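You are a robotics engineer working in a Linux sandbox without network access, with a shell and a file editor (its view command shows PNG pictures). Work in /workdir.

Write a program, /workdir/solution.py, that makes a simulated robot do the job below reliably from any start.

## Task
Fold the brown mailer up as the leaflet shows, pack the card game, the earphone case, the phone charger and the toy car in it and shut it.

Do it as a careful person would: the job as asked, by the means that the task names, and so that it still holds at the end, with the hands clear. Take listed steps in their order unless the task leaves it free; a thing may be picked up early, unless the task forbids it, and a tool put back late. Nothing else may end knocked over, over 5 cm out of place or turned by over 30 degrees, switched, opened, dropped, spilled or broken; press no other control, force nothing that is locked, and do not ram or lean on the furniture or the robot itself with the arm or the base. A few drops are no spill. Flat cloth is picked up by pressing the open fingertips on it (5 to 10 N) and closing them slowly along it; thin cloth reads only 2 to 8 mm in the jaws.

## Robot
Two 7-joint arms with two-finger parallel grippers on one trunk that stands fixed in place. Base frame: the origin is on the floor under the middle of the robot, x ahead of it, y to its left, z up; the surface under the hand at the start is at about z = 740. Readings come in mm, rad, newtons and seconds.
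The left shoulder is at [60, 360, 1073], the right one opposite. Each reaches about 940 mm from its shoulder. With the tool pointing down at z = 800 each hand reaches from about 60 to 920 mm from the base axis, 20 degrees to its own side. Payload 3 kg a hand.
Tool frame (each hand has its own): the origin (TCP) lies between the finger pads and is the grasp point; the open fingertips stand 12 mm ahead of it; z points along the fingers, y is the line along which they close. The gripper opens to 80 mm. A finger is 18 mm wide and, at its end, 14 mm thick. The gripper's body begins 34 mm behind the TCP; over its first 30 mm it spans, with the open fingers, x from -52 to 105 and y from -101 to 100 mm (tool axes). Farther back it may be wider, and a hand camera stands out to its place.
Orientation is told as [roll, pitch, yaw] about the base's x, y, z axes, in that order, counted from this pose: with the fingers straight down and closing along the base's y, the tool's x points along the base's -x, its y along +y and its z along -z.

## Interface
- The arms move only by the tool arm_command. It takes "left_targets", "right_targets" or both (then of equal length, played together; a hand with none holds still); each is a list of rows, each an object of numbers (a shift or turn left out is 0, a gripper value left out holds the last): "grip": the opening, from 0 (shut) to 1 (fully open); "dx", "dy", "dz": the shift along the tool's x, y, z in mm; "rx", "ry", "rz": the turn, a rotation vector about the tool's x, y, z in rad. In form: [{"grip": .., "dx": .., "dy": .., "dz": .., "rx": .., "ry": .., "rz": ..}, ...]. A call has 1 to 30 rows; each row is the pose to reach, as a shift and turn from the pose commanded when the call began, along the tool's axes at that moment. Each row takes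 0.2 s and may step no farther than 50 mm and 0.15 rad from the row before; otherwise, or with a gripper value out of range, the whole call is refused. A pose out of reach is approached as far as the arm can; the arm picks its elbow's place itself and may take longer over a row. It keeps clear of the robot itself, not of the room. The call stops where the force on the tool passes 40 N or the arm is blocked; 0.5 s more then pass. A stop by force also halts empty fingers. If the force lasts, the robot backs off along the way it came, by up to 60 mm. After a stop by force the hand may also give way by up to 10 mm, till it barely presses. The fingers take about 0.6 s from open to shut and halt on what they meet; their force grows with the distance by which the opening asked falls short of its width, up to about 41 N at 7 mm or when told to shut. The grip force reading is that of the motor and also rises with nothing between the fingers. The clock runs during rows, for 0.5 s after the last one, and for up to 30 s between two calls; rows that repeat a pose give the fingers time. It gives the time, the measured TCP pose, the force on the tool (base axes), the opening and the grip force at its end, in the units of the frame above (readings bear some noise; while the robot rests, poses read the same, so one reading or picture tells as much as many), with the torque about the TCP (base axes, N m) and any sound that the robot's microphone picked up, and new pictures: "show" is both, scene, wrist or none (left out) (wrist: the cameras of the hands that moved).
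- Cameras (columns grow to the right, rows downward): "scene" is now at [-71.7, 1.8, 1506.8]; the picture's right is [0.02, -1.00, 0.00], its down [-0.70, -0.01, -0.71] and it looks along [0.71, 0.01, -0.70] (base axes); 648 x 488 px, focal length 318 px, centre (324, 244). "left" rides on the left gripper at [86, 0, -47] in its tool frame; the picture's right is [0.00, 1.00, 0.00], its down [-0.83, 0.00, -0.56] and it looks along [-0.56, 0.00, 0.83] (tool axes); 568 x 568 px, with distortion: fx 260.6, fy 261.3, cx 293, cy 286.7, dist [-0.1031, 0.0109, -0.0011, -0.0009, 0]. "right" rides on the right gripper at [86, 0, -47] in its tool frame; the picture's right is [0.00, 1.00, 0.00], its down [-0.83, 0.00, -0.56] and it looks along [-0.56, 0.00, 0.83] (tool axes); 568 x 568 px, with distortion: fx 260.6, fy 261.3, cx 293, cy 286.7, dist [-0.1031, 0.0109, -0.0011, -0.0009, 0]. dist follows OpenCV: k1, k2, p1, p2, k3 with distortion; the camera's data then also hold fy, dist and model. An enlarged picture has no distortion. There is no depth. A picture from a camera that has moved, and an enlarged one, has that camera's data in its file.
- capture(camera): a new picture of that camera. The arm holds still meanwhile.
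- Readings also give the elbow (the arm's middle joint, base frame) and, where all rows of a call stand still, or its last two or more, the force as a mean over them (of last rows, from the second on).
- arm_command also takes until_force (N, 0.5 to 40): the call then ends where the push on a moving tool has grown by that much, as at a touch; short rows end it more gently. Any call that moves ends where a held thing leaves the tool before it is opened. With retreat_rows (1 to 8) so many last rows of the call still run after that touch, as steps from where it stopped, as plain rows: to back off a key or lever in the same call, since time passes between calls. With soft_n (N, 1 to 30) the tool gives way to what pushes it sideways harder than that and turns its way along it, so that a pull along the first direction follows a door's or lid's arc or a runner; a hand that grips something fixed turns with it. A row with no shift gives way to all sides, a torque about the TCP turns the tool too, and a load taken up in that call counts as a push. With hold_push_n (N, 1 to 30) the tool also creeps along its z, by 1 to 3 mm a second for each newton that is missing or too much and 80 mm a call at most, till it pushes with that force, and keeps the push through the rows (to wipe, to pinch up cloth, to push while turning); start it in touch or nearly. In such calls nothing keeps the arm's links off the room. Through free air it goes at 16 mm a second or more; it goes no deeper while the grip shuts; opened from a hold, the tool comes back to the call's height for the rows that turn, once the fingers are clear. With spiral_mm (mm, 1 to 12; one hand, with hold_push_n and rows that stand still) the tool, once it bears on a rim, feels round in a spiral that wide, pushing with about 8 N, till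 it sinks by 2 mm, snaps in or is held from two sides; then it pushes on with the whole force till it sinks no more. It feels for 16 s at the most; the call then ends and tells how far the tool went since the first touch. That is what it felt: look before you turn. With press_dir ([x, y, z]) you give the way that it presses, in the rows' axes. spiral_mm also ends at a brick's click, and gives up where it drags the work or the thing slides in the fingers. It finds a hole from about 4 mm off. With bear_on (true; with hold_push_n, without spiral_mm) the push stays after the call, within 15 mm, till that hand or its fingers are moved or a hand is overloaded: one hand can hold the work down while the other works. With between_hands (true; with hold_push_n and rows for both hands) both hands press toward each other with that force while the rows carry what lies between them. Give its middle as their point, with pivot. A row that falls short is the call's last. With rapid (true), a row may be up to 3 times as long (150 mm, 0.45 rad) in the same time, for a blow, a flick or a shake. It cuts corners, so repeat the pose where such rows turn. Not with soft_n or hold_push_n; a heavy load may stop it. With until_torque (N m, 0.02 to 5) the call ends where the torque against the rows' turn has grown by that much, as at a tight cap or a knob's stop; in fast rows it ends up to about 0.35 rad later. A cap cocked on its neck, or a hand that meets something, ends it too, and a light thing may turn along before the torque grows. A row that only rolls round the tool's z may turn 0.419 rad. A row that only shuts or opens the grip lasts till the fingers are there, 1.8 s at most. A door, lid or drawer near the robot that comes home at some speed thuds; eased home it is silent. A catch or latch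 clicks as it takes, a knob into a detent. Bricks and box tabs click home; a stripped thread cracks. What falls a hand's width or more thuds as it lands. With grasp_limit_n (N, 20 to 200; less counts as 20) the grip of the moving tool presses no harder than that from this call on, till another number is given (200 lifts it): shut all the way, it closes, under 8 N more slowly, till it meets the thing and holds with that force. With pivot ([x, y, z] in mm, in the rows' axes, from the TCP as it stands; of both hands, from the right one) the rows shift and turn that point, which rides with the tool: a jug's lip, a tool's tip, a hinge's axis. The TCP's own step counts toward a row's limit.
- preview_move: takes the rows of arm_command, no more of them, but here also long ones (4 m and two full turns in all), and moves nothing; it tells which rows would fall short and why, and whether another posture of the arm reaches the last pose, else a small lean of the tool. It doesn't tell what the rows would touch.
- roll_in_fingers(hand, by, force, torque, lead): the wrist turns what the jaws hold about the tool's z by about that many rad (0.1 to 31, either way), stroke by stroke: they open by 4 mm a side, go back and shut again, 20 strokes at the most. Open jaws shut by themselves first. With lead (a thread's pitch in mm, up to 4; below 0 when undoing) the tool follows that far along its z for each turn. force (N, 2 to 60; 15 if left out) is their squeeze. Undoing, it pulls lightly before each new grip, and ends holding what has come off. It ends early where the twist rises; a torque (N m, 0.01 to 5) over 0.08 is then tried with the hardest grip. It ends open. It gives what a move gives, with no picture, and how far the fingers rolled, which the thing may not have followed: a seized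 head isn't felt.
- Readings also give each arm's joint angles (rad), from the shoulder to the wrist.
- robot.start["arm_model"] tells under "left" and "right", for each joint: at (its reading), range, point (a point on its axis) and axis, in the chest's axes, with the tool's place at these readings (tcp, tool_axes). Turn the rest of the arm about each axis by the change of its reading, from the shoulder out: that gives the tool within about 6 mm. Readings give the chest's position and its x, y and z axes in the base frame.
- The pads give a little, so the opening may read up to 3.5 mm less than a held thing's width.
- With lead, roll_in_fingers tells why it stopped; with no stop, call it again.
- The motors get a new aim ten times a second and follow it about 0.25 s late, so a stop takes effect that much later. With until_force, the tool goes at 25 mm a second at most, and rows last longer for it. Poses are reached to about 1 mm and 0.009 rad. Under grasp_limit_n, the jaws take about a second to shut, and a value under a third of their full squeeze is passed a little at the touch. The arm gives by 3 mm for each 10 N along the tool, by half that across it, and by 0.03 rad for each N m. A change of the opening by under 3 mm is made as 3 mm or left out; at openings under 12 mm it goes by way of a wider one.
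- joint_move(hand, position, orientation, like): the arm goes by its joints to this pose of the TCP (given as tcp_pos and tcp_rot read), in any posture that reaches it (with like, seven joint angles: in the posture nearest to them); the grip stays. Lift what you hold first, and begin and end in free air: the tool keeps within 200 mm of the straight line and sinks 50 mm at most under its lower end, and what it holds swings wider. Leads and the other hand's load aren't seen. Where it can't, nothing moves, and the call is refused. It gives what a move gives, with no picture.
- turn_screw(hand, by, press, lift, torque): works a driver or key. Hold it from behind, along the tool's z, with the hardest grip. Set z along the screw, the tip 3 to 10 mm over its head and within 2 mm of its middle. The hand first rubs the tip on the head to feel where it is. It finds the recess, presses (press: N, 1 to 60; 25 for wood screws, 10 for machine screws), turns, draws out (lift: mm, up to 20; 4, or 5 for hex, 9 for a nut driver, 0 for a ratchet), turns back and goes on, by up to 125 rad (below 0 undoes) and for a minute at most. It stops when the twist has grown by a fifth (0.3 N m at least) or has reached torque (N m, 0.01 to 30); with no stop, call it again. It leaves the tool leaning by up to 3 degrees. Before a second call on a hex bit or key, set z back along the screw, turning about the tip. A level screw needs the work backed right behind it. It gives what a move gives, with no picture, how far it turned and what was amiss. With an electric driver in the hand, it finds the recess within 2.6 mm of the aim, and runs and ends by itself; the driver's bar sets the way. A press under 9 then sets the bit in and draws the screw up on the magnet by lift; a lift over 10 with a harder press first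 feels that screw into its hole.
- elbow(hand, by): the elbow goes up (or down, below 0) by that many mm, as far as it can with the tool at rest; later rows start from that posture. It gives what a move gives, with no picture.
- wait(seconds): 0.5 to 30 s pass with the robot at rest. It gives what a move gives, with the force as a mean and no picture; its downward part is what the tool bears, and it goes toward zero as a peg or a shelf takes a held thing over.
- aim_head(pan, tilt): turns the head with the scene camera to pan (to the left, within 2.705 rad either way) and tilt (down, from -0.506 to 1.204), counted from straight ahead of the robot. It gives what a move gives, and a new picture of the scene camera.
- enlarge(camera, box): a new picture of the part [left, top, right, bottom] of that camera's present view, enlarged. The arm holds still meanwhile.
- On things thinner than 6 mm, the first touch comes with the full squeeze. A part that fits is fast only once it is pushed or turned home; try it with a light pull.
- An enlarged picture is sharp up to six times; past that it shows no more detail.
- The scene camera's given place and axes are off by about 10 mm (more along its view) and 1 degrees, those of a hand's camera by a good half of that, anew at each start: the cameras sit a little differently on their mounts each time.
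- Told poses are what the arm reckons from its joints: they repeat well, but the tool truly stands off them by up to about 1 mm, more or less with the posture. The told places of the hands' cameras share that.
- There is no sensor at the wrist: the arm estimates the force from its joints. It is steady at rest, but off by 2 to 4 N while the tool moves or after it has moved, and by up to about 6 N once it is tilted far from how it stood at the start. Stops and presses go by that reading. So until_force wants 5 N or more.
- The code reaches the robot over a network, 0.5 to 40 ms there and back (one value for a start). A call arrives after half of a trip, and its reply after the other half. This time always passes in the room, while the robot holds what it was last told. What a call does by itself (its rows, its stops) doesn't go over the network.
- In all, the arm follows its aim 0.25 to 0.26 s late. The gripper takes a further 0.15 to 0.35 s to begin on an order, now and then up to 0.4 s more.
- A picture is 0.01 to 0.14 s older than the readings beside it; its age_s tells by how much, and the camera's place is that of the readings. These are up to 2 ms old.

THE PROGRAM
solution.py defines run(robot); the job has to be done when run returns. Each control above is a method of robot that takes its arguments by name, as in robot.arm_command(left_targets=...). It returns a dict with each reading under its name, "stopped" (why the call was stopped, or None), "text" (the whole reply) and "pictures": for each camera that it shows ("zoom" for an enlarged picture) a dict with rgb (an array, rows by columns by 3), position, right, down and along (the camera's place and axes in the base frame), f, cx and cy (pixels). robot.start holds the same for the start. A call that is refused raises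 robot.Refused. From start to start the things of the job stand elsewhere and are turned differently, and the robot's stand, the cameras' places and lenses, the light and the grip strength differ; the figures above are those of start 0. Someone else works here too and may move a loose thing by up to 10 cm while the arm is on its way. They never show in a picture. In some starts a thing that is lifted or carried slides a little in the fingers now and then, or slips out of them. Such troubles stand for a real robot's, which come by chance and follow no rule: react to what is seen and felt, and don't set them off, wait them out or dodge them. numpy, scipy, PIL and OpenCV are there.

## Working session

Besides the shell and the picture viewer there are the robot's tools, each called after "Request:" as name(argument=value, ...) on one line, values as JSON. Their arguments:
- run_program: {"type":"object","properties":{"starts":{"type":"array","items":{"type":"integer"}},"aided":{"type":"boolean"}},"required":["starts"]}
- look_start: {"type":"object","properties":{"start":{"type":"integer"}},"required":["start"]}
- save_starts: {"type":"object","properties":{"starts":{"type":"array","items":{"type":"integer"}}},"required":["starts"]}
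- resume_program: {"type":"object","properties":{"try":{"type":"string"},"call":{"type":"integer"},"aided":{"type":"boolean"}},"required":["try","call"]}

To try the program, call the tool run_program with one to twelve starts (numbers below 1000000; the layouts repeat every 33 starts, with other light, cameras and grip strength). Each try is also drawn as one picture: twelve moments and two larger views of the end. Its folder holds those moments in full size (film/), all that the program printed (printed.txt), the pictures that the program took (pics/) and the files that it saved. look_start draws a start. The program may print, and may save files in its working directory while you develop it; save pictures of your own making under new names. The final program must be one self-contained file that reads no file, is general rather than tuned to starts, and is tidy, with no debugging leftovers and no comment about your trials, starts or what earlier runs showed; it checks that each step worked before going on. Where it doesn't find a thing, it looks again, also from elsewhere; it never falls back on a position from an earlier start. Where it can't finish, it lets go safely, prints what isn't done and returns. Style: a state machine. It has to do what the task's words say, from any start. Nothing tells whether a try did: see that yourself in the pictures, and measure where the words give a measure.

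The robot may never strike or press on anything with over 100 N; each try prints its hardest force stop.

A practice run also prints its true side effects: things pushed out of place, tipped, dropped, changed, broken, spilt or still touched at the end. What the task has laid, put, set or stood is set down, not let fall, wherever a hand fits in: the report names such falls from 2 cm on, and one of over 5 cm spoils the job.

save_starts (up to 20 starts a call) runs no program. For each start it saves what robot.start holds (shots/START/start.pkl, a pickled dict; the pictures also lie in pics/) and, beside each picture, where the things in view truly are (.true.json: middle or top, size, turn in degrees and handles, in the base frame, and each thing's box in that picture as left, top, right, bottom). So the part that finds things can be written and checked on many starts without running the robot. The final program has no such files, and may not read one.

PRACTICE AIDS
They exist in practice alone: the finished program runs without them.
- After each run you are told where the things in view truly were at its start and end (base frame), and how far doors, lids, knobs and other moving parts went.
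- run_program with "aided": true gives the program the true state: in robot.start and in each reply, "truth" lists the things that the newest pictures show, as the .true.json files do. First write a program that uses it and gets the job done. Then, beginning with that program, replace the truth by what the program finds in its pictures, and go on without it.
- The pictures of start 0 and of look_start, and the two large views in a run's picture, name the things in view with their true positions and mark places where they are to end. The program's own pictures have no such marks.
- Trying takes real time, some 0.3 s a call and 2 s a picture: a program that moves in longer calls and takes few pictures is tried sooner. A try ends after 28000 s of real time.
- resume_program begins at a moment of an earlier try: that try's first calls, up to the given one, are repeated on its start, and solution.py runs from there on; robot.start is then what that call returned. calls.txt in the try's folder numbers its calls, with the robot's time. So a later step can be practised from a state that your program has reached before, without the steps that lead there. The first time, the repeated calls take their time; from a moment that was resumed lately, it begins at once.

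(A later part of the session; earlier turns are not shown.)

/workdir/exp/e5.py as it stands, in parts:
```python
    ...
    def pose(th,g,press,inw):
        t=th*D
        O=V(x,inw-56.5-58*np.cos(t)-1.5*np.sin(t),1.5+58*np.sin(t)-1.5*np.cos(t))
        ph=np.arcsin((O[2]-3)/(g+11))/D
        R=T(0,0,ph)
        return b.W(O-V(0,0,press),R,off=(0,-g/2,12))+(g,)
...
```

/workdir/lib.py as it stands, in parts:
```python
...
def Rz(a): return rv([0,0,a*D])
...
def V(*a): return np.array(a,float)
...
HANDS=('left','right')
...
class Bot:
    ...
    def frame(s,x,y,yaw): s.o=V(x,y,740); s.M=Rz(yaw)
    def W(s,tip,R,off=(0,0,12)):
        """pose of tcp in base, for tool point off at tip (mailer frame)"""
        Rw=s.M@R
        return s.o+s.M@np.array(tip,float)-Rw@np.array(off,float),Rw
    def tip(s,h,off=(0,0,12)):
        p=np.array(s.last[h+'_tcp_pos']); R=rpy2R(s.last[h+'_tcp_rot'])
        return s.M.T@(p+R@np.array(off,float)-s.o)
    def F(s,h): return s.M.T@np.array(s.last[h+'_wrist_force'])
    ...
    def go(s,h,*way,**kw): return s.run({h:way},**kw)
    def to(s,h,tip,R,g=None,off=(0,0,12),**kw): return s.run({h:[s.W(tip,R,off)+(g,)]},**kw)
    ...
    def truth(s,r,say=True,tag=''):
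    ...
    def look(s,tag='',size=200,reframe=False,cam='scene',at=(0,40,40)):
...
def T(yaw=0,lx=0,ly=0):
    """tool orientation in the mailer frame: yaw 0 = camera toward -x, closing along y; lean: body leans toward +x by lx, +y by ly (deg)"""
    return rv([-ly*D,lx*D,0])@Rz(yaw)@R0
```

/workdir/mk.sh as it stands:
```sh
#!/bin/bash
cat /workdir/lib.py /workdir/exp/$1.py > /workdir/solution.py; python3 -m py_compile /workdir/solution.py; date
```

View /workdir/pics/m.png

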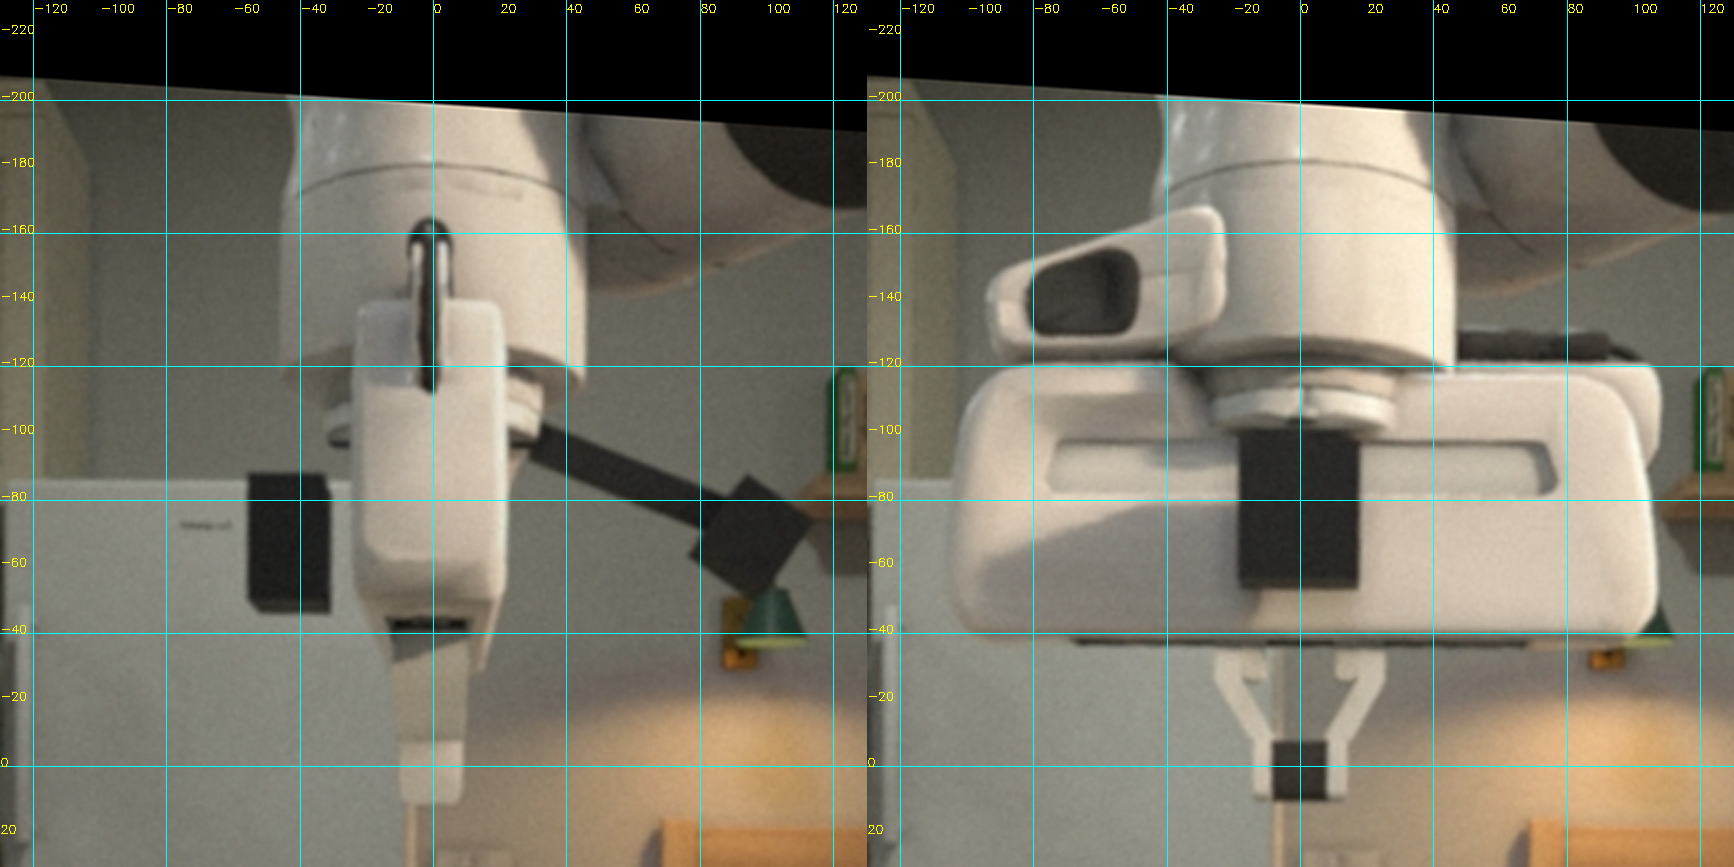

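```bash
cd /workdir
cat > exp/e11.py <<'E'
def run(robot):
    b=Bot(robot); b.truth(robot.start,say=False); b.frame(*b.pose['centre'][:2],3.3)
    P,H='left','right'
    R=T(-45)
    b.go(P,b.W((0,0,60),R)+(80,),b.W((0,0,10),R),say=False,step=48)
    b.to(P,(0,0,-3),R,step=7)
    b.frame(526,150,90)
    b.to(P,(0,0,-3),R,step=12,turn=.12)
    b.look('drag',size=260)
    b.to(P,(0,0,30),R,step=20)
    b.frame(*b.pose['centre'][:2],b.pose['yaw'])
    print(b.pose)
E
./mk.sh e11
```

```text
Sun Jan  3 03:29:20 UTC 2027
```

Request:
run_program(starts=[3], aided=true)

```text
start 3: the program ran to its end; ended at 7 s after 6 calls; force stops 1, the hardest at 40 N; side effects: none; picture: runs/019_start3/film.png
truly, at the start (base frame, mm): brown mailer middle [608.0, 56.0, 741.0], turned 3.0 degrees; card game middle [704.0, -373.0, 753.0], turned -151.0 degrees; brown mailer inside top [608.0, 60.0, 743.0], turned 3.0 degrees; earphone case middle [769.0, -326.0, 755.0], turned -60.0 degrees; phone charger middle [717.0, -245.0, 755.0], turned -66.0 degrees; toy car middle [646.0, -288.0, 754.0], turned -50.0 degrees; brown mailer back wall middle [603.0, 142.0, 741.0], turned to -0.0 degrees (shut 90.0, open 0.0); brown mailer lid middle [598.0, 225.0, 741.0], turned to -0.0 degrees (shut 90.0, open 0.0); brown mailer left back ear middle [488.0, 133.0, 741.0], turned to 0.0 degrees (shut 90.0, open 0.0); brown mailer right back ear middle [718.0, 147.0, 741.0], turned to 0.0 degrees (shut 90.0, open 0.0); brown mailer left outer wall middle [486.0, 49.0, 741.0], turned to -0.0 degrees (shut 90.0, open 0.0); brown mailer right outer wall middle [730.0, 64.0, 741.0], turned to -0.0 degrees (shut 90.0, open 0.0); brown mailer front wall middle [613.0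, -29.0, 741.0], turned to 0.0 degrees (shut 90.0, open 0.0); brown mailer left lid wing middle [495.0, 220.0, 741.0], turned to 0.0 degrees (shut 90.0, open 0.0); brown mailer right lid wing middle [701.0, 233.0, 741.0], turned to 0.0 degrees (shut 90.0, open 0.0); brown mailer left wall top middle [453.0, 47.0, 741.0], turned to -0.0 degrees (shut 90.0, open 0.0)
truly, at the end (base frame, mm): brown mailer middle [597.0, 67.0, 741.0], turned 6.0 degrees; card game middle [704.0, -373.0, 753.0], turned -151.0 degrees; brown mailer inside top [597.0, 71.0, 743.0], turned 6.0 degrees; earphone case middle [769.0, -326.0, 755.0], turned -60.0 degrees; phone charger middle [717.0, -245.0, 755.0], turned -66.0 degrees; toy car middle [646.0, -288.0, 754.0], turned -50.0 degrees; brown mailer left back ear middle [474.0, 139.0, 742.0], turned to 0.0 degrees (shut 90.0, open 0.0); brown mailer back wall middle [588.0, 153.0, 742.0], turned to 0.0 degrees (shut 90.0, open 0.0); brown mailer left lid wing middle [476.0, 225.0, 742.0], turned to 0.0 degrees (shut 90.0, open 0.0); brown mailer lid middle [579.0, 236.0, 742.0], turned to -0.0 degrees (shut 90.0, open 0.0); brown mailer left outer wall middle [476.0, 54.0, 742.0], turned to 0.0 degrees (shut 90.0, open 0.0); brown mailer left wall top middle [443.0, 50.0, 742.0], turned to -0.0 degrees (shut 90.0, open 0.0); brown mailer left inner wall middle [412.0, 47.0, 742.0], turned to -0.0 degrees (shut 90.0, open 0.0); brown mailer tuck flap middle [570.0, 316.0, 742.0], turned to 0.0 degrees (shut 90.0, open 0.0); brown mailer right back ear middle [702.0, 164.0, 742.0], turned to 0.0 degrees (shut 90.0, open 0.0); brown mailer left front ear middle [492.0, -29.0, 742.0], turned to 0.0 degrees (shut 90.0, open 0.0)
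truly, parts that move: brown mailer back wall turns from 90 (shut) to 0 (open) degrees: -0 at the start, -0 to -0 on the way, 0 at the end; brown mailer lid turns from 90 (shut) to 0 (open) degrees: -0 at the start, -0 to -0 on the way, -0 at the end; brown mailer left back ear turns from 90 (shut) to 0 (open) degrees: 0 at the start, 0 to 0 on the way, 0 at the end; brown mailer right back ear turns from 90 (shut) to 0 (open) degrees: 0 at the start, 0 to 0 on the way, 0 at the end; brown mailer left outer wall turns from 90 (shut) to 0 (open) degrees: -0 at the start, -0 to -0 on the way, 0 at the end; brown mailer right outer wall turns from 90 (shut) to 0 (open) degrees: -0 at the start, -0 to -0 on the way, 0 at the end; brown mailer front wall turns from 90 (shut) to 0 (open) degrees: 0 at the start, 0 to 0 on the way, 0 at the end; brown mailer left lid wing turns from 90 (shut) to 0 (open) degrees: 0 at the start, 0 to 0 on the way, 0 at the end
 t=3 l tip[1.  0.2 2.8] F[-2.1  3.9 13.8] g79.9
   TXT ['stops so far: 1, the hardest at 40 N', 'stopped in row 5 (left hand): the force on the tool passed its limit at 40 N (the readings are from after the stop); the commanded pose is now the measured one']
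 t=4 l tip[-76.  -68.5   2.8] F[1.1 0.7 1.7] g79.9
  TRUTH drag ([597.0, 67.0, 741.0], 6.0, 0) Lo=0 Lt=-0 Ro=0 Rt=0 F=0 B=0 LFe=0 RFe=0 LBe=0 RBe=0
   TXT ['stops so far: 1, the hardest at 40 N']
 t=7 l tip[-0.7  0.5 30. ] F[-0.7  0.1 -0.2] g79.9
{'name': 'brown mailer', 'centre': [597.0, 67.0, 741.0], 'size': [186.0, 113.0, 3.0], 'yaw': 6.0, 'tilt': 0, 'foot_top_z': [740.0, 743.0]}
```

```bash
cd /workdir && cat > exp/e11.py <<'E'
def run(robot):
    b=Bot(robot); b.truth(robot.start,say=False); b.frame(*b.pose['centre'][:2],3.3)
    P,H='left','right'
    R=T(-45)
    b.go(P,b.W((0,0,60),R)+(80,),b.W((0,0,10),R),say=False,step=48)
    b.to(P,(0,0,1),R,step=7)
    for x,y,a,st,tu in ((560,100,3,8,.1),(560,100,33,8,.05),(526,150,63,8,.05),(526,150,90,8,.1)):
        b.frame(x,y,a)
        z=b.tip(P)[2]
        b.to(P,(0,0,z),R,step=st,turn=tu,hold_push_n=8)
        print(b.last['text'][-300:])
        b.look('drag',size=260)
    b.to(P,(0,0,30),R,step=20)
E
./mk.sh e11
```

```text
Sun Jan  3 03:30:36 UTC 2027
```

Request:
run_program(starts=[3], aided=true)

```text
start 3: the program ran to its end; ended at 14 s after 12 calls; force stops 0; side effects: none; picture: runs/020_start3/film.png
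truly, at the start (base frame, mm): brown mailer middle [608.0, 56.0, 741.0], turned 3.0 degrees; card game middle [704.0, -373.0, 753.0], turned -151.0 degrees; brown mailer inside top [608.0, 60.0, 743.0], turned 3.0 degrees; earphone case middle [769.0, -326.0, 755.0], turned -60.0 degrees; phone charger middle [717.0, -245.0, 755.0], turned -66.0 degrees; toy car middle [646.0, -288.0, 754.0], turned -50.0 degrees; brown mailer back wall middle [603.0, 142.0, 741.0], turned to -0.0 degrees (shut 90.0, open 0.0); brown mailer lid middle [598.0, 225.0, 741.0], turned to -0.0 degrees (shut 90.0, open 0.0); brown mailer left back ear middle [488.0, 133.0, 741.0], turned to 0.0 degrees (shut 90.0, open 0.0); brown mailer right back ear middle [718.0, 147.0, 741.0], turned to 0.0 degrees (shut 90.0, open 0.0); brown mailer left outer wall middle [486.0, 49.0, 741.0], turned to -0.0 degrees (shut 90.0, open 0.0); brown mailer right outer wall middle [730.0, 64.0, 741.0], turned to -0.0 degrees (shut 90.0, open 0.0); brown mailer front wall middle [613.0, -29.0, 741.0], turned to 0.0 degrees (shut 90.0, open 0.0); brown mailer left lid wing middle [495.0, 220.0, 741.0], turned to 0.0 degrees (shut 90.0, open 0.0); brown mailer right lid wing middle [701.0, 233.0, 741.0], turned to 0.0 degrees (shut 90.0, open 0.0); brown mailer left wall top middle [453.0, 47.0, 741.0], turned to -0.0 degrees (shut 90.0, open 0.0)
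truly, at the end (base frame, mm): brown mailer middle [544.0, 117.0, 742.0], turned 13.0 degrees; card game middle [704.0, -373.0, 753.0], turned -151.0 degrees; brown mailer inside top [543.0, 121.0, 743.0], turned 13.0 degrees; earphone case middle [769.0, -326.0, 755.0], turned -60.0 degrees; phone charger middle [717.0, -245.0, 755.0], turned -66.0 degrees; toy car middle [646.0, -288.0, 754.0], turned -50.0 degrees; brown mailer back wall middle [525.0, 200.0, 742.0], turned to -0.0 degrees (shut 90.0, open 0.0); brown mailer left back ear middle [414.0, 173.0, 742.0], turned to 0.0 degrees (shut 90.0, open 0.0); brown mailer left outer wall middle [425.0, 89.0, 742.0], turned to 0.0 degrees (shut 90.0, open 0.0); brown mailer front wall middle [563.0, 34.0, 742.0], turned to 0.0 degrees (shut 90.0, open 0.0); brown mailer lid middle [507.0, 282.0, 742.0], turned to 0.0 degrees (shut 90.0, open 0.0); brown mailer right back ear middle [637.0, 224.0, 742.0], turned to 0.0 degrees (shut 90.0, open 0.0); brown mailer right outer wall middle [664.0, 144.0, 742.0], turned to 0.0 degrees (shut 90.0, open 0.0); brown mailer left wall top middle [393.0, 82.0, 742.0], turned to -0.0 degrees (shut 90.0, open 0.0); brown mailer left front ear middle [451.0, 9.0, 742.0], turned to 0.0 degrees (shut 90.0, open 0.0); brown mailer left lid wing middle [406.0, 260.0, 742.0], turned to 0.0 degrees (shut 90.0, open 0.0)
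truly, parts that move: brown mailer back wall turns from 90 (shut) to 0 (open) degrees: -0 at the start, -0 to -0 on the way, -0 at the end; brown mailer lid turns from 90 (shut) to 0 (open) degrees: -0 at the start, -0 to -0 on the way, 0 at the end; brown mailer left back ear turns from 90 (shut) to 0 (open) degrees: 0 at the start, 0 to 0 on the way, 0 at the end; brown mailer right back ear turns from 90 (shut) to 0 (open) degrees: 0 at the start, 0 to 0 on the way, 0 at the end; brown mailer left outer wall turns from 90 (shut) to 0 (open) degrees: -0 at the start, -0 to -0 on the way, 0 at the end; brown mailer right outer wall turns from 90 (shut) to 0 (open) degrees: -0 at the start, -0 to -0 on the way, 0 at the end; brown mailer front wall turns from 90 (shut) to 0 (open) degrees: 0 at the start, 0 to 0 on the way, 0 at the end; brown mailer left lid wing turns from 90 (shut) to 0 (open) degrees: 0 at the start, 0 to 0 on the way, 0 at the end
 t=3 l tip[0.4 0.2 2.9] F[-3.9  3.7 11.3] g79.9
 t=6 l tip[ 1.  -1.5  2.8] F[ 2.4 -1.9  6.4] g79.9
les: [-0.073, -0.232, 0.0, 2.426, 0.0, 0.948, -0.073]
right_elbow: [68.0, -361.1, 1399.1]
left joints allow a turn about the tool's z of: [4.014, -2.967]
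chest position: [-0.0, -0.1, 1073.0]
chest axes: [[1.0, 0.0, 0.0001], [0.0, 1.0, 0.0001], [-0.0001, -0.0001, 1.0]]
head pan, tilt: [-0.087, 0.846]
  TRUTH drag ([581.0, 81.0, 741.0], 2.0, 0) Lo=0 Lt=-0 Li=-0 Ro=0 F=0 B=0 lid=-0 LFe=0 LBe=0 RBe=0
 t=8 l tip[0.5 1.6 2.8] F[ 0.8 -0.9  7.4] g79.7
oint angles: [-0.073, -0.232, 0.0, 2.426, 0.0, 0.948, -0.073]
right_elbow: [67.8, -361.1, 1400.1]
left joints allow a turn about the tool's z of: [4.538, -2.443]
chest position: [-0.0, 0.0, 1073.0]
chest axes: [[1.0, 0.0, 0.0001], [0.0, 1.0, 0.0], [-0.0001, 0.0, 1.0]]
head pan, tilt: [-0.087, 0.846]
  TRUTH drag ([576.0, 85.0, 741.0], 4.0, 0) Lo=0 Lt=-0 Ro=0 F=0 B=-0 lid=0 LFe=0 RFe=0 LBe=0 RBe=0
 t=11 l tip[-0.8 -0.3  2.9] F[ 0.3 -2.   5.8] g79.9
oint angles: [-0.073, -0.232, 0.0, 2.426, 0.0, 0.948, -0.073]
right_elbow: [68.0, -361.1, 1398.9]
left joints allow a turn about the tool's z of: [5.236, -2.094]
chest position: [-0.0, 0.0, 1073.0]
chest axes: [[1.0, 0.0, 0.0001], [0.0, 1.0, 0.0], [-0.0001, 0.0, 1.0]]
head pan, tilt: [-0.087, 0.846]
  TRUTH drag ([547.0, 118.0, 741.0], 11.0, 0) Lo=0 Lt=-0 Ro=0 F=0 B=-0 lid=0 LFe=0 LBe=0 RBe=0 Lw=0
 t=13 l tip[0.9 0.5 3. ] F[0.3 0.4 7.8] g79.9
oint angles: [-0.073, -0.232, 0.0, 2.426, 0.0, 0.948, -0.073]
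right_elbow: [68.0, -360.9, 1400.0]
left joints allow a turn about the tool's z of: [5.585, -1.571]
chest position: [-0.0, 0.0, 1073.0]
chest axes: [[1.0, 0.0, 0.0001], [0.0, 1.0, 0.0], [-0.0001, 0.0, 1.0]]
head pan, tilt: [-0.087, 0.846]
  TRUTH drag ([544.0, 117.0, 741.0], 13.0, 0) Lo=0 Lt=-0 Ro=0 F=0 B=-0 lid=0 LFe=0 LBe=0 RBe=0 Lw=0
 t=14 l tip[-0.4  0.7 27.5] F[ 0.3 -0.6  0.3] g79.9
```

```bash
cd /workdir && grep -l -i drag runs/0*/printed.txt runs/0*/solution.py exp/*; cat exp/e6.py; head -20 runs/012_start1/printed.txt | cut -c1-220; grep -n -i -B3 -A3 drag runs/01[012]*/printed.txt | cut -c1-200 | head -30
```

```text
runs/019_start3/printed.txt
runs/020_start3/printed.txt
runs/019_start3/solution.py
runs/020_start3/solution.py
exp/e11.py
def run(robot):
    b=Bot(robot); b.truth(robot.start,say=False); b.frame(*b.pose['centre'][:2],b.pose['yaw'])
    robot.enlarge(camera='left',box=[100,370,200,470])
    b.go('left',(V(560,150,1000),Rx(-90)@Rz(-90)@Ry(34.2)@R0),say=False)
    for yaw in (0,90):
        b.go('right',(V(560,10,1050),Rz(yaw)@R0,24),say=False)
        c=robot.capture(camera='left')['pictures']['left']
        d=V(*b.last['right_tcp_pos'])+V(0,0,10)-c['position']; z=d@c['along']
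        u=c['cx']+c['f']*(d@c['right'])/z; v=c['cy']+c['f']*(d@c['down'])/z
        print(z,u,v,b.last['right_tcp_pos'],b.last['left_tcp_pos'])
        robot.enlarge(camera='left',box=[int(u-55),int(v-55),int(u+55),int(v+55)])
   OFF right 91.7 0.035
   OFF left 22.2 0.004
   TXT ['right hand out of reach, approached as far as the arm can: row 1 (row 1: the arm is stretched; short by 6.0 mm and 0.035 rad)']
   OFF right 91.0 0.026
   OFF left 23.7 0.004
   TXT ['right hand out of reach, approached as far as the arm can: row 4 (row 4: the arm would meet the other arm; short by 5.0 mm and 0.0 rad)']
 t=10 r tip[-8.5 24.1 82.8] F[-0.3 -0.9  0.6] g69.9 l tip[ -24.9 -171.6   23.7] F[ 0.2 -1.7  0.6] g80.0
 t=13 l tip[ -25.4 -166.9    2.5] F[-2.9 -2.1  6.9] g79.8
   TXT ["left hand out of reach, approached as far as the arm can: row 1 (row 1: the arm would meet the robot's body; short by 0.0 mm and 0.0 rad)"]
 t=13 l tip[ -25.4 -165.1    2.3] F[-1.4 -3.1  6.6] g79.6
   TXT ["left hand out of reach, approached as far as the arm can: row 1 (row 1: the arm would meet the robot's body; short by 1.0 mm and 0.0 rad)"]
 t=14 l tip[ -25.4 -163.9    2.5] F[-2.3 -2.6  7.9] g79.6
  TRUTH 20 ([604.0, 209.0, 742.0], -100.0, 0) Lo=0 Lt=-0 Ro=0 F=-0 B=0 lid=0 LFe=0 RFe=0 LBe=0 RBe=0
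  TRUTH  ([603.0, 209.0, 742.0], -100.0, 0) Lo=0 Lt=-0 Ro=-0 F=-0 B=0 lid=0 LFe=0 RFe=0 LBe=0 RBe=0
 t=17 l tip[ -25.  -170.7    0.3] F[-2.1 -5.7  6.3] g79.3
   TXT ["left hand out of reach, approached as far as the arm can: row 1 (row 1: the arm would meet the robot's body; short by 0.0 mm and 0.0 rad)"]
 t=18 l tip[ -25.  -170.7    0.2] F[-2.1 -5.5  5.9] g79.3
   TXT ["left hand out of reach, approached as far as the arm can: row 1 (row 1: the arm would meet the robot's body; short by 1.0 mm and 0.0 rad)"]
 t=18 l tip[ -25.  -170.7    0.2] F[-2.1 -5.5  5.9] g79.3
  TRUTH 20 ([603.0, 209.0, 742.0], -100.0, 0) Lo=0 Lt=-0 Ro=-0 F=-0 B=0 lid=0 LFe=0 RFe=0 LBe=0 RBe=0
```

```bash
cd /workdir && cat > exp/e12.py <<'E'
def run(robot):
    b=Bot(robot); b.truth(robot.start,say=False); b.frame(*b.pose['centre'][:2],3.3)
    P='left'
    def trial(name,R,g,z,d,a,step,turn,off=(0,0,12),**kw):
        x,y,w=b.pose['centre'][0],b.pose['centre'][1],b.pose['yaw']
        b.frame(x,y,w)
        b.go(P,b.W((0,0,20),R,off)+(g,),b.W((0,0,8),R,off),say=False,step=48)
        b.to(P,(0,0,z),R,off=off,step=5,tag=name)
        b.frame(x+d[0],y+d[1],w+a)
        b.to(P,(0,0,b.tip(P,off)[2] if kw else z),R,off=off,step=step,turn=turn,**kw)
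        b.truth(robot.capture(camera='left'),say=False)
        print('  =>',name,d,a,'got',b.pose['centre'][0]-x,b.pose['centre'][1]-y,b.pose['yaw']-w)
        b.to(P,(0,0,15),R,off=off,step=20,say=False)
    R=T(0)
    trial('pos light slow',R,80,1.5,(0,40),0,4,.05)
    trial('pos light fast',R,80,1.5,(-40,0),0,12,.05)
    trial('pos light rot',R,80,1.5,(0,0),25,12,.04)
    trial('pos firm',R,80,-4,(0,40),0,4,.05)
    trial('pos firm rot',R,80,-4,(0,0),25,12,.04)
    trial('push 18',R,80,1,(0,40),0,6,.05,hold_push_n=18)
    trial('push 3',R,80,2,(0,-40),0,6,.05,hold_push_n=3)
    trial('lean',T(0,0,25),80,0,(0,40),0,6,.05,off=(0,54,12))
E
./mk.sh e12
```

```text
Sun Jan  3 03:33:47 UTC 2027
```

Request:
run_program(starts=[3], aided=true)

```text
start 3: the program ran to its end; ended at 42 s after 40 calls; force stops 0; side effects: none; picture: runs/021_start3/film.png
truly, at the start (base frame, mm): brown mailer middle [608.0, 56.0, 741.0], turned 3.0 degrees; card game middle [704.0, -373.0, 753.0], turned -151.0 degrees; brown mailer inside top [608.0, 60.0, 743.0], turned 3.0 degrees; earphone case middle [769.0, -326.0, 755.0], turned -60.0 degrees; phone charger middle [717.0, -245.0, 755.0], turned -66.0 degrees; toy car middle [646.0, -288.0, 754.0], turned -50.0 degrees; brown mailer back wall middle [603.0, 142.0, 741.0], turned to -0.0 degrees (shut 90.0, open 0.0); brown mailer lid middle [598.0, 225.0, 741.0], turned to -0.0 degrees (shut 90.0, open 0.0); brown mailer left back ear middle [488.0, 133.0, 741.0], turned to 0.0 degrees (shut 90.0, open 0.0); brown mailer right back ear middle [718.0, 147.0, 741.0], turned to 0.0 degrees (shut 90.0, open 0.0); brown mailer left outer wall middle [486.0, 49.0, 741.0], turned to -0.0 degrees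 (shut 90.0, open 0.0); brown mailer right outer wall middle [730.0, 64.0, 741.0], turned to -0.0 degrees (shut 90.0, open 0.0); brown mailer front wall middle [613.0, -29.0, 741.0], turned to 0.0 degrees (shut 90.0, open 0.0); brown mailer left lid wing middle [495.0, 220.0, 741.0], turned to 0.0 degrees (shut 90.0, open 0.0); brown mailer right lid wing middle [701.0, 233.0, 741.0], turned to 0.0 degrees (shut 90.0, open 0.0); brown mailer left wall top middle [453.0, 47.0, 741.0], turned to -0.0 degrees (shut 90.0, open 0.0)
truly, at the end (base frame, mm): brown mailer middle [597.0, 138.0, 742.0], turned 5.0 degrees; card game middle [704.0, -373.0, 753.0], turned -151.0 degrees; brown mailer inside top [597.0, 142.0, 743.0], turned 5.0 degrees; earphone case middle [769.0, -326.0, 755.0], turned -60.0 degrees; phone charger middle [717.0, -245.0, 755.0], turned -66.0 degrees; toy car middle [646.0, -288.0, 754.0], turned -50.0 degrees; brown mailer front wall middle [605.0, 54.0, 742.0], turned to 0.0 degrees (shut 90.0, open 0.0); brown mailer left front ear middle [491.0, 44.0, 742.0], turned to 0.0 degrees (shut 90.0, open 0.0); brown mailer right front ear middle [719.0, 65.0, 742.0], turned to 0.0 degrees (shut 90.0, open 0.0); brown mailer back wall middle [589.0, 224.0, 741.0], turned to 0.0 degrees (shut 90.0, open 0.0); brown mailer left outer wall middle [475.0, 127.0, 742.0], turned to 0.0 degrees (shut 90.0, open 0.0); brown mailer right outer wall middle [719.0, 150.0, 742.0], turned to 0.0 degrees (shut 90.0, open 0.0); brown mailer left wall top middle [443.0, 124.0, 742.0], turned to -0.0 degrees (shut 90.0, open 0.0); brown mailer right wall top middle [751.0, 153.0, 742.0], turned to -0.0 degrees (shut 90.0, open 0.0); brown mailer left back ear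 middle [475.0, 211.0, 742.0], turned to 0.0 degrees (shut 90.0, open 0.0); brown mailer right back ear middle [704.0, 233.0, 742.0], turned to 0.0 degrees (shut 90.0, open 0.0)
truly, parts that move: brown mailer back wall turns from 90 (shut) to 0 (open) degrees: -0 at the start, -0 to -0 on the way, 0 at the end; brown mailer lid turns from 90 (shut) to 0 (open) degrees: -0 at the start, -0 to -0 on the way, 0 at the end; brown mailer left back ear turns from 90 (shut) to 0 (open) degrees: 0 at the start, 0 to 0 on the way, 0 at the end; brown mailer right back ear turns from 90 (shut) to 0 (open) degrees: 0 at the start, 0 to 0 on the way, 0 at the end; brown mailer left outer wall turns from 90 (shut) to 0 (open) degrees: -0 at the start, -0 to -0 on the way, 0 at the end; brown mailer right outer wall turns from 90 (shut) to 0 (open) degrees: -0 at the start, -0 to -0 on the way, 0 at the end; brown mailer front wall turns from 90 (shut) to 0 (open) degrees: 0 at the start, 0 to 0 on the way, 0 at the end; brown mailer left lid wing turns from 90 (shut) to 0 (open) degrees: 0 at the start, 0 to 0 on the way, 0 at the end
pos light slow t=3 l tip[0.1 0.3 2.9] F[0.7 0.4 3.6] g79.9
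 t=6 l tip[ 0.2 -0.2  2.8] F[-0.1 -0.6  3.8] g79.9
  => pos light slow (0, 40) 0 got 2.0 14.0 1.0
pos light fast t=8 l tip[ 0.3 -0.3  2.8] F[0.1 0.5 2. ] g79.9
 t=10 l tip[0.  0.  2.8] F[0.7 2.  9. ] g79.9
  => pos light fast (-40, 0) 0 got -14.0 -1.0 -1.0
pos light rot t=12 l tip[0.3 0.6 2.8] F[ 0.1 -0.4  4.1] g79.9
 t=15 l tip[-0.1  0.3  2.8] F[-0.2  1.5  3.9] g79.9
  => pos light rot (0, 0) 25 got -3.0 0.0 0.0
pos firm t=18 l tip[ 0.2 -0.4  2.7] F[-6.1  1.5 14.6] g79.7
 t=21 l tip[ 1.1 -3.6  2.8] F[-1.3 -4.  11.9] g79.9
  => pos firm (0, 40) 0 got 3.0 23.0 0.0
pos firm rot t=24 l tip[ 0.7 -0.1  2.9] F[-2.4  2.8 16. ] g79.9
 t=27 l tip[ 2.  -1.4  2.9] F[ 3.2  1.5 12.3] g79.9
  => pos firm rot (0, 0) 25 got -2.0 -2.0 3.0
push 18 t=30 l tip[ 0.6 -0.5  2.7] F[-0.4  1.6  5. ] g79.9
 t=32 l tip[ 1.  -5.5  2.8] F[-4.4 -6.2 19.9] g79.9
  => push 18 (0, 40) 0 got 2.0 22.0 0.0
push 3 t=34 l tip[-0.8  5.4  2.8] F[-7.   6.2 23.3] g79.9
 t=36 l tip[-1.8  5.6  3.1] F[0.1 0.5 1.6] g79.9
  => push 3 (0, -40) 0 got 0.0 -11.0 0.0
lean t=40 l tip[  0.9 -48.6  24.7] F[-1.3  0.4  7.4] g79.7
 t=42 l tip[  1.4 -49.8  25.1] F[ 2.6 -1.5  4.4] g79.4
  => lean (0, 40) 0 got 2.0 37.0 -1.0
```

```bash
cd /workdir && cat > exp/e12.py <<'E'
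def run(robot):
    b=Bot(robot); b.truth(robot.start,say=False); b.frame(*b.pose['centre'][:2],3.3)
    P='left'
    def trial(name,R,g,z,d,a,step,turn,off=(0,0,12),at=(0,0),**kw):
        x,y,w=b.pose['centre'][0],b.pose['centre'][1],b.pose['yaw']
        b.frame(x,y,w)
        b.go(P,b.W((*at,20),R,off)+(g,),b.W((*at,8),R,off),say=False,step=48)
        b.to(P,(*at,z),R,off=off,step=5,say=False); f0=b.F(P); z0=b.tip(P,off)[2]
        b.frame(x+d[0],y+d[1],w+a)
        b.to(P,(*at,b.tip(P,off)[2] if kw else z),R,off=off,step=step,turn=turn,say=False,**kw)
        b.truth(robot.capture(camera='left'),say=False)
        print('  =>',name,d,a,'got',b.pose['centre'][0]-x,b.pose['centre'][1]-y,b.pose['yaw']-w,f0,z0,b.F(P),b.tip(P,off))
        b.to(P,(*at,15),R,off=off,step=20,say=False)
    R=T(0,20,0); o=(-9,0,12)
    trial('side tr y',R,80,0,(0,40),0,8,.05,off=o)
    trial('side tr x',R,80,0,(-40,0),0,8,.05,off=o)
    trial('side rot base',R,80,0,(0,0),25,8,.05,off=o)
    trial('side rot top',R,80,0,(0,0),-25,10,.05,off=o,at=(155,0))
    R=T(0,0,20); o=(0,54,12)
    trial('corner -y',R,80,0,(0,-40),0,8,.05,off=o)
    trial('corner x',R,80,0,(40,0),0,8,.05,off=o)
    trial('corner y fast',R,80,0,(0,80),0,20,.05,off=o)
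E
./mk.sh e12
```

```text
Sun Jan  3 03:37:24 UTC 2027
```

Request:
run_program(starts=[3], aided=true)

```text
start 3: the program ran to its end; ended at 33 s after 35 calls; force stops 0; side effects: none; picture: runs/022_start3/film.png
truly, at the start (base frame, mm): brown mailer middle [608.0, 56.0, 741.0], turned 3.0 degrees; card game middle [704.0, -373.0, 753.0], turned -151.0 degrees; brown mailer inside top [608.0, 60.0, 743.0], turned 3.0 degrees; earphone case middle [769.0, -326.0, 755.0], turned -60.0 degrees; phone charger middle [717.0, -245.0, 755.0], turned -66.0 degrees; toy car middle [646.0, -288.0, 754.0], turned -50.0 degrees; brown mailer back wall middle [603.0, 142.0, 741.0], turned to -0.0 degrees (shut 90.0, open 0.0); brown mailer lid middle [598.0, 225.0, 741.0], turned to -0.0 degrees (shut 90.0, open 0.0); brown mailer left back ear middle [488.0, 133.0, 741.0], turned to 0.0 degrees (shut 90.0, open 0.0); brown mailer right back ear middle [718.0, 147.0, 741.0], turned to 0.0 degrees (shut 90.0, open 0.0); brown mailer left outer wall middle [486.0, 49.0, 741.0], turned to -0.0 degrees (shut 90.0, open 0.0); brown mailer right outer wall middle [730.0, 64.0, 741.0], turned to -0.0 degrees (shut 90.0, open 0.0); brown mailer front wall middle [613.0, -29.0, 741.0], turned to 0.0 degrees (shut 90.0, open 0.0); brown mailer left lid wing middle [495.0, 220.0, 741.0], turned to 0.0 degrees (shut 90.0, open 0.0); brown mailer right lid wing middle [701.0, 233.0, 741.0], turned to 0.0 degrees (shut 90.0, open 0.0); brown mailer left wall top middle [453.0, 47.0, 741.0], turned to -0.0 degrees (shut 90.0, open 0.0)
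truly, at the end (base frame, mm): brown mailer middle [613.0, 108.0, 742.0], turned 2.0 degrees; card game middle [704.0, -373.0, 753.0], turned -151.0 degrees; brown mailer inside top [612.0, 112.0, 743.0], turned 2.0 degrees; earphone case middle [769.0, -326.0, 755.0], turned -60.0 degrees; phone charger middle [717.0, -245.0, 755.0], turned -66.0 degrees; toy car middle [646.0, -288.0, 754.0], turned -50.0 degrees; brown mailer front wall middle [615.0, 23.0, 742.0], turned to 0.0 degrees (shut 90.0, open 0.0); brown mailer left front ear middle [500.0, 20.0, 742.0], turned to 0.1 degrees (shut 90.0, open 0.0); brown mailer right front ear middle [730.0, 28.0, 742.0], turned to 0.0 degrees (shut 90.0, open 0.0); brown mailer back wall middle [610.0, 194.0, 741.0], turned to 0.0 degrees (shut 90.0, open 0.0); brown mailer left outer wall middle [490.0, 104.0, 742.0], turned to 0.0 degrees (shut 90.0, open 0.0); brown mailer right outer wall middle [735.0, 112.0, 742.0], turned to 0.0 degrees (shut 90.0, open 0.0); brown mailer left wall top middle [458.0, 103.0, 742.0], turned to -0.0 degrees (shut 90.0, open 0.0); brown mailer right wall top middle [767.0, 113.0, 742.0], turned to 0.1 degrees (shut 90.0, open 0.0); brown mailer left back ear middle [495.0, 189.0, 742.0], turned to 0.0 degrees (shut 90.0, open 0.0); brown mailer right back ear middle [725.0, 196.0, 742.0], turned to 0.0 degrees (shut 90.0, open 0.0)
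truly, parts that move: brown mailer back wall turns from 90 (shut) to 0 (open) degrees: -0 at the start, -0 to -0 on the way, 0 at the end; brown mailer lid turns from 90 (shut) to 0 (open) degrees: -0 at the start, -0 to -0 on the way, 0 at the end; brown mailer left back ear turns from 90 (shut) to 0 (open) degrees: 0 at the start, 0 to 0 on the way, 0 at the end; brown mailer right back ear turns from 90 (shut) to 0 (open) degrees: 0 at the start, 0 to 0 on the way, 0 at the end; brown mailer left outer wall turns from 90 (shut) to 0 (open) degrees: -0 at the start, -0 to -0 on the way, 0 at the end; brown mailer right outer wall turns from 90 (shut) to 0 (open) degrees: -0 at the start, -0 to -0 on the way, 0 at the end; brown mailer front wall turns from 90 (shut) to 0 (open) degrees: 0 at the start, 0 to 0 on the way, 0 at the end; brown mailer left lid wing turns from 90 (shut) to 0 (open) degrees: 0 at the start, 0 to 0 on the way, 0 at the end
  => side tr y (0, 40) 0 got 1.0 20.0 1.0 [-1.5  2.1  8.7] 2.645793938011138 [ 0.6 -3.6  7.4] [ 0.9 -1.3  2.6]
  => side tr x (-40, 0) 0 got -23.0 -1.0 -1.0 [-0.8  0.1  5. ] 2.7545305148220223 [4.7 0.7 8. ] [1.4 0.  3.1]
  => side rot base (0, 0) 25 got -1.0 -1.0 1.0 [-1.3  1.4  5.5] 2.8457939380111834 [ 1.1 -0.5  6.9] [ 1.5 -0.2  2.8]
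   OFF left 54.9 0.36
   TXT ['left hand out of reach, approached as far as the arm can: row 2 (row 2: the arm is stretched; short by 3.0 mm and 0.017 rad)']
  => side rot top (0, 0) -25 got -1.0 0.0 -2.0 [-1.9 -0.1  5.6] 2.6457939380111384 [1.6 1.2 4.4] [143.1  55.1   2.6]
   OFF left 52.4 0.335
   TXT ['left hand out of reach, approached as far as the arm can: row 1 (row 1: the arm is stretched; short by 16.0 mm and 0.105 rad)']
  => corner -y (0, -40) 0 got -10.0 -39.0 -1.0 [-2.6 -0.   7. ] 2.285121250229963 [ 0.1  4.3 10. ] [-0.1  1.3  2.3]
  => corner x (40, 0) 0 got 38.0 -1.0 2.0 [-0.7  0.6  6.5] 2.485121250229895 [-1.9  1.1  8. ] [-1.6  0.2  2.3]
  => corner y fast (0, 80) 0 got 1.0 73.0 -1.0 [-0.8  0.4  7.5] 2.1913074991067556 [ 1.6 -2.5  6. ] [-0.1 -1.6  2.1]
```

```bash
cd /workdir
cat > exp/e13.py <<'E'
def drag(b,x,y,w,step=14):
    x0,y0,w0=b.pose['centre'][0],b.pose['centre'][1],b.pose['yaw']
    a=(90-(w0+w)/2)*D; u=V(np.cos(a),np.sin(a),0)*122
    def at(f,z):
        o=V(x0+(x-x0)*f,y0+(y-y0)*f,740+z); M=Rz(w0+(w-w0)*f); out={}
        for h,s in (('left',1),('right',-1)):
            R=T(0,0,20*s); out[h]=(o+s*M@u-R@V(0,14*s,12),R,0)
        return out
    def go(l,**kw): b.run({h:[p[h] for p in l] for h in HANDS},**kw)
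    go([at(0,70),at(0,9)],say=False,step=48)
    go([at(0,0)],step=5)
    go([at(f,0) for f in np.linspace(0,1,9)[1:]],step=step)
    go([at(1,30)],step=20,say=False)
    b.look('drag',size=260,reframe=True)
def run(robot):
    b=Bot(robot); b.truth(robot.start,say=False); b.frame(*b.pose['centre'][:2],3.3)
    drag(b,524,150,90)
    P,H='left','right'
    b.run({H:[b.W((-60,30,60),T(-90))+(30,)],P:[b.W((60,200,60),T(-90))]})
    b.to(H,(-60,40,-2),T(-90),step=20)
    for a in (20,40,60,80):
        b.to(P,(60,114.4+90*np.cos(a*D),-90*np.sin(a*D)+3),T(-90,0,a*.5),step=15)
        b.look(a,size=300)
        if b.last['stopped']: break
    b.go(P,b.W((60,190,-50),T(-90,0,20)),b.W((60,220,40),T(-90)))
    b.look('rel',size=300)
E
./mk.sh e13
```

```text
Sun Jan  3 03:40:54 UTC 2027
```

Request:
run_program(starts=[3], aided=true)

```text
start 3: the program ran to its end; ended at 18 s after 18 calls; force stops 1, the hardest at 41 N; side effects: parcel is still touched; parcel lid is still touched; picture: runs/023_start3/film.png
truly, at the start (base frame, mm): brown mailer middle [608.0, 56.0, 741.0], turned 3.0 degrees; card game middle [704.0, -373.0, 753.0], turned -151.0 degrees; brown mailer inside top [608.0, 60.0, 743.0], turned 3.0 degrees; earphone case middle [769.0, -326.0, 755.0], turned -60.0 degrees; phone charger middle [717.0, -245.0, 755.0], turned -66.0 degrees; toy car middle [646.0, -288.0, 754.0], turned -50.0 degrees; brown mailer back wall middle [603.0, 142.0, 741.0], turned to -0.0 degrees (shut 90.0, open 0.0); brown mailer lid middle [598.0, 225.0, 741.0], turned to -0.0 degrees (shut 90.0, open 0.0); brown mailer left back ear middle [488.0, 133.0, 741.0], turned to 0.0 degrees (shut 90.0, open 0.0); brown mailer right back ear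 middle [718.0, 147.0, 741.0], turned to 0.0 degrees (shut 90.0, open 0.0); brown mailer left outer wall middle [486.0, 49.0, 741.0], turned to -0.0 degrees (shut 90.0, open 0.0); brown mailer right outer wall middle [730.0, 64.0, 741.0], turned to -0.0 degrees (shut 90.0, open 0.0); brown mailer front wall middle [613.0, -29.0, 741.0], turned to 0.0 degrees (shut 90.0, open 0.0); brown mailer left lid wing middle [495.0, 220.0, 741.0], turned to 0.0 degrees (shut 90.0, open 0.0); brown mailer right lid wing middle [701.0, 233.0, 741.0], turned to 0.0 degrees (shut 90.0, open 0.0); brown mailer left wall top middle [453.0, 47.0, 741.0], turned to -0.0 degrees (shut 90.0, open 0.0)
truly, at the end (base frame, mm): brown mailer middle [526.0, 161.0, 754.0], turned 69.0 degrees; card game middle [704.0, -373.0, 753.0], turned -151.0 degrees; brown mailer inside top [523.0, 162.0, 756.0], turned 69.0 degrees; earphone case middle [769.0, -326.0, 755.0], turned -60.0 degrees; phone charger middle [717.0, -245.0, 755.0], turned -66.0 degrees; toy car middle [646.0, -288.0, 754.0], turned -50.0 degrees; brown mailer right lid wing middle [419.0, 317.0, 730.0], turned to 10.2 degrees (shut 90.0, open 0.0); brown mailer lid middle [386.0, 221.0, 713.0], turned to -43.4 degrees (shut 90.0, open 0.0); brown mailer left back ear middle [407.0, 85.0, 741.0], turned to 7.2 degrees (shut 90.0, open 0.0); brown mailer back wall middle [447.0, 192.0, 753.0], turned to -2.1 degrees (shut 90.0, open 0.0); brown mailer left outer wall middle [483.0, 47.0, 741.0], turned to 8.0 degrees (shut 90.0, open 0.0); brown mailer tuck flap middle [336.0, 248.0, 657.0], turned to 0.0 degrees (shut 90.0, open 0.0); brown mailer left wall top middle [471.0, 17.0, 742.0], turned to 0.1 degrees (shut 90.0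, open 0.0); brown mailer right back ear middle [489.0, 297.0, 769.0], turned to 0.1 degrees (shut 90.0, open 0.0); brown mailer left inner wall middle [460.0, -13.0, 742.0], turned to 0.0 degrees (shut 90.0, open 0.0); brown mailer left lid wing middle [349.0, 126.0, 698.0], turned to 0.1 degrees (shut 90.0, open 0.0)
truly, parts that move: brown mailer back wall turns from 90 (shut) to 0 (open) degrees: -0 at the start, -2.2 to -0 on the way, -2.1 at the end; brown mailer lid turns from 90 (shut) to 0 (open) degrees: -0 at the start, -43.4 to -0 on the way, -43.4 at the end; brown mailer left back ear turns from 90 (shut) to 0 (open) degrees: 0 at the start, 0 to 7.2 on the way, 7.2 at the end; brown mailer right back ear turns from 90 (shut) to 0 (open) degrees: 0 at the start, 0 to 0.1 on the way, 0.1 at the end; brown mailer left outer wall turns from 90 (shut) to 0 (open) degrees: -0 at the start, -0 to 8 on the way, 8 at the end; brown mailer right outer wall turns from 90 (shut) to 0 (open) degrees: -0 at the start, -0 to -0 on the way, 0 at the end; brown mailer front wall turns from 90 (shut) to 0 (open) degrees: 0 at the start, 0 to 0 on the way, -0 at the end; brown mailer left lid wing turns from 90 (shut) to 0 (open) degrees: 0 at the start, 0 to 0.1 on the way, 0.1 at the end
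 t=4 l tip[88.3 70.3  7.2] F[-0.9 -0.2  4.8] g0.0 r tip[-87.6 -70.1   7.4] F[-2.5  0.3  5.3] g0.0
 t=9 l tip[-156.4  179.5    7.2] F[5.5 1.8 8.4] g0.0 r tip[ 0.  17.7  7.7] F[-4.2 -5.3 10.8] g0.0
  TRUTH drag ([531.0, 151.0, 742.0], 64.0, 0) Lo=0 F=-0 B=-0 lid=0 tuck=0 LFe=0 LBe=0 RBe=0 Lw=0 Rw=0
 t=12 r tip[-60.2  30.6  60.4] F[-0.9  1.7  0.6] g30.0 l tip[ 60.2 200.8  59.9] F[ 0.7 -0.   0.1] g0.0
   TXT ['stops so far: 1, the hardest at 41 N', 'stopped in row 4 (right hand): the force on the tool passed its limit at 41 N (the readings are from after the stop); the commanded pose is now the measured one']
 t=13 r tip[-60.7  40.    3.5] F[-0.3  1.2  0. ] g30.0
   TXT ['stops so far: 1, the hardest at 41 N']
 t=15 l tip[ 59.6 197.9 -23.8] F[-1.9 -1.4 11.4] g0.0
  TRUTH 20 ([528.0, 157.0, 752.0], 67.0, 6) Lo=6 Lt=0 Li=0 B=-2 lid=-30 tuck=0 LFe=6 LBe=6 RBe=0 Rw=8
   OFF left 23.6 0.11
   TXT ['left hand out of reach, approached as far as the arm can: row 2 (row 2: joint 6 at its end (1 is at the shoulder); short by 10.0 mm and 0.052 rad)', 'stops so far: 1, the hardest at 41 N']
 t=16 l tip[ 58.9 193.5 -33.5] F[-4.   0.7 11.4] g0.0
  TRUTH 40 ([527.0, 160.0, 754.0], 69.0, 8) Lo=8 Lt=0 Li=0 B=-2 lid=-41 tuck=0 LBe=7 RBe=0 Lw=0 Rw=10
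   OFF left 51.7 0.278
   TXT ['left hand out of reach, approached as far as the arm can: row 1 (row 1: joint 6 at its end (1 is at the shoulder); short by 12.0 mm and 0.07 rad)', 'stops so far: 1, the hardest at 41 N']
 t=17 l tip[ 58.8 192.7 -34.3] F[-3.3  1.8 10.2] g0.0
  TRUTH 60 ([527.0, 161.0, 754.0], 69.0, 8) Lo=8 Lt=0 Li=0 B=-2 lid=-43 tuck=0 LBe=7 RBe=0 Lw=0 Rw=10
   OFF left 78.4 0.454
   TXT ['left hand out of reach, approached as far as the arm can: row 1 (row 1: joint 6 at its end (1 is at the shoulder); short by 12.0 mm and 0.07 rad)', 'stops so far: 1, the hardest at 41 N']
 t=18 l tip[ 58.9 192.4 -34.8] F[-3.7  2.8  9.6] g0.0
  TRUTH 80 ([527.0, 161.0, 754.0], 69.0, 8) Lo=8 Lt=0 Li=0 B=-2 lid=-43 tuck=0 LBe=7 RBe=0 Lw=0 Rw=10
   OFF left 79.4 0.245
   TXT ['left hand out of reach, approached as far as the arm can: row 1 (row 1: joint 6 at its end (1 is at the shoulder); short by 16.0 mm and 0.105 rad)', 'stops so far: 1, the hardest at 41 N']
 t=18 l tip[ 59.  192.5 -35.1] F[-3.4  2.8  9.4] g0.0
  TRUTH rel ([526.0, 161.0, 754.0], 69.0, 8) Lo=8 Lt=0 Li=0 B=-2 lid=-43 tuck=0 LBe=7 RBe=0 Lw=0 Rw=10
```

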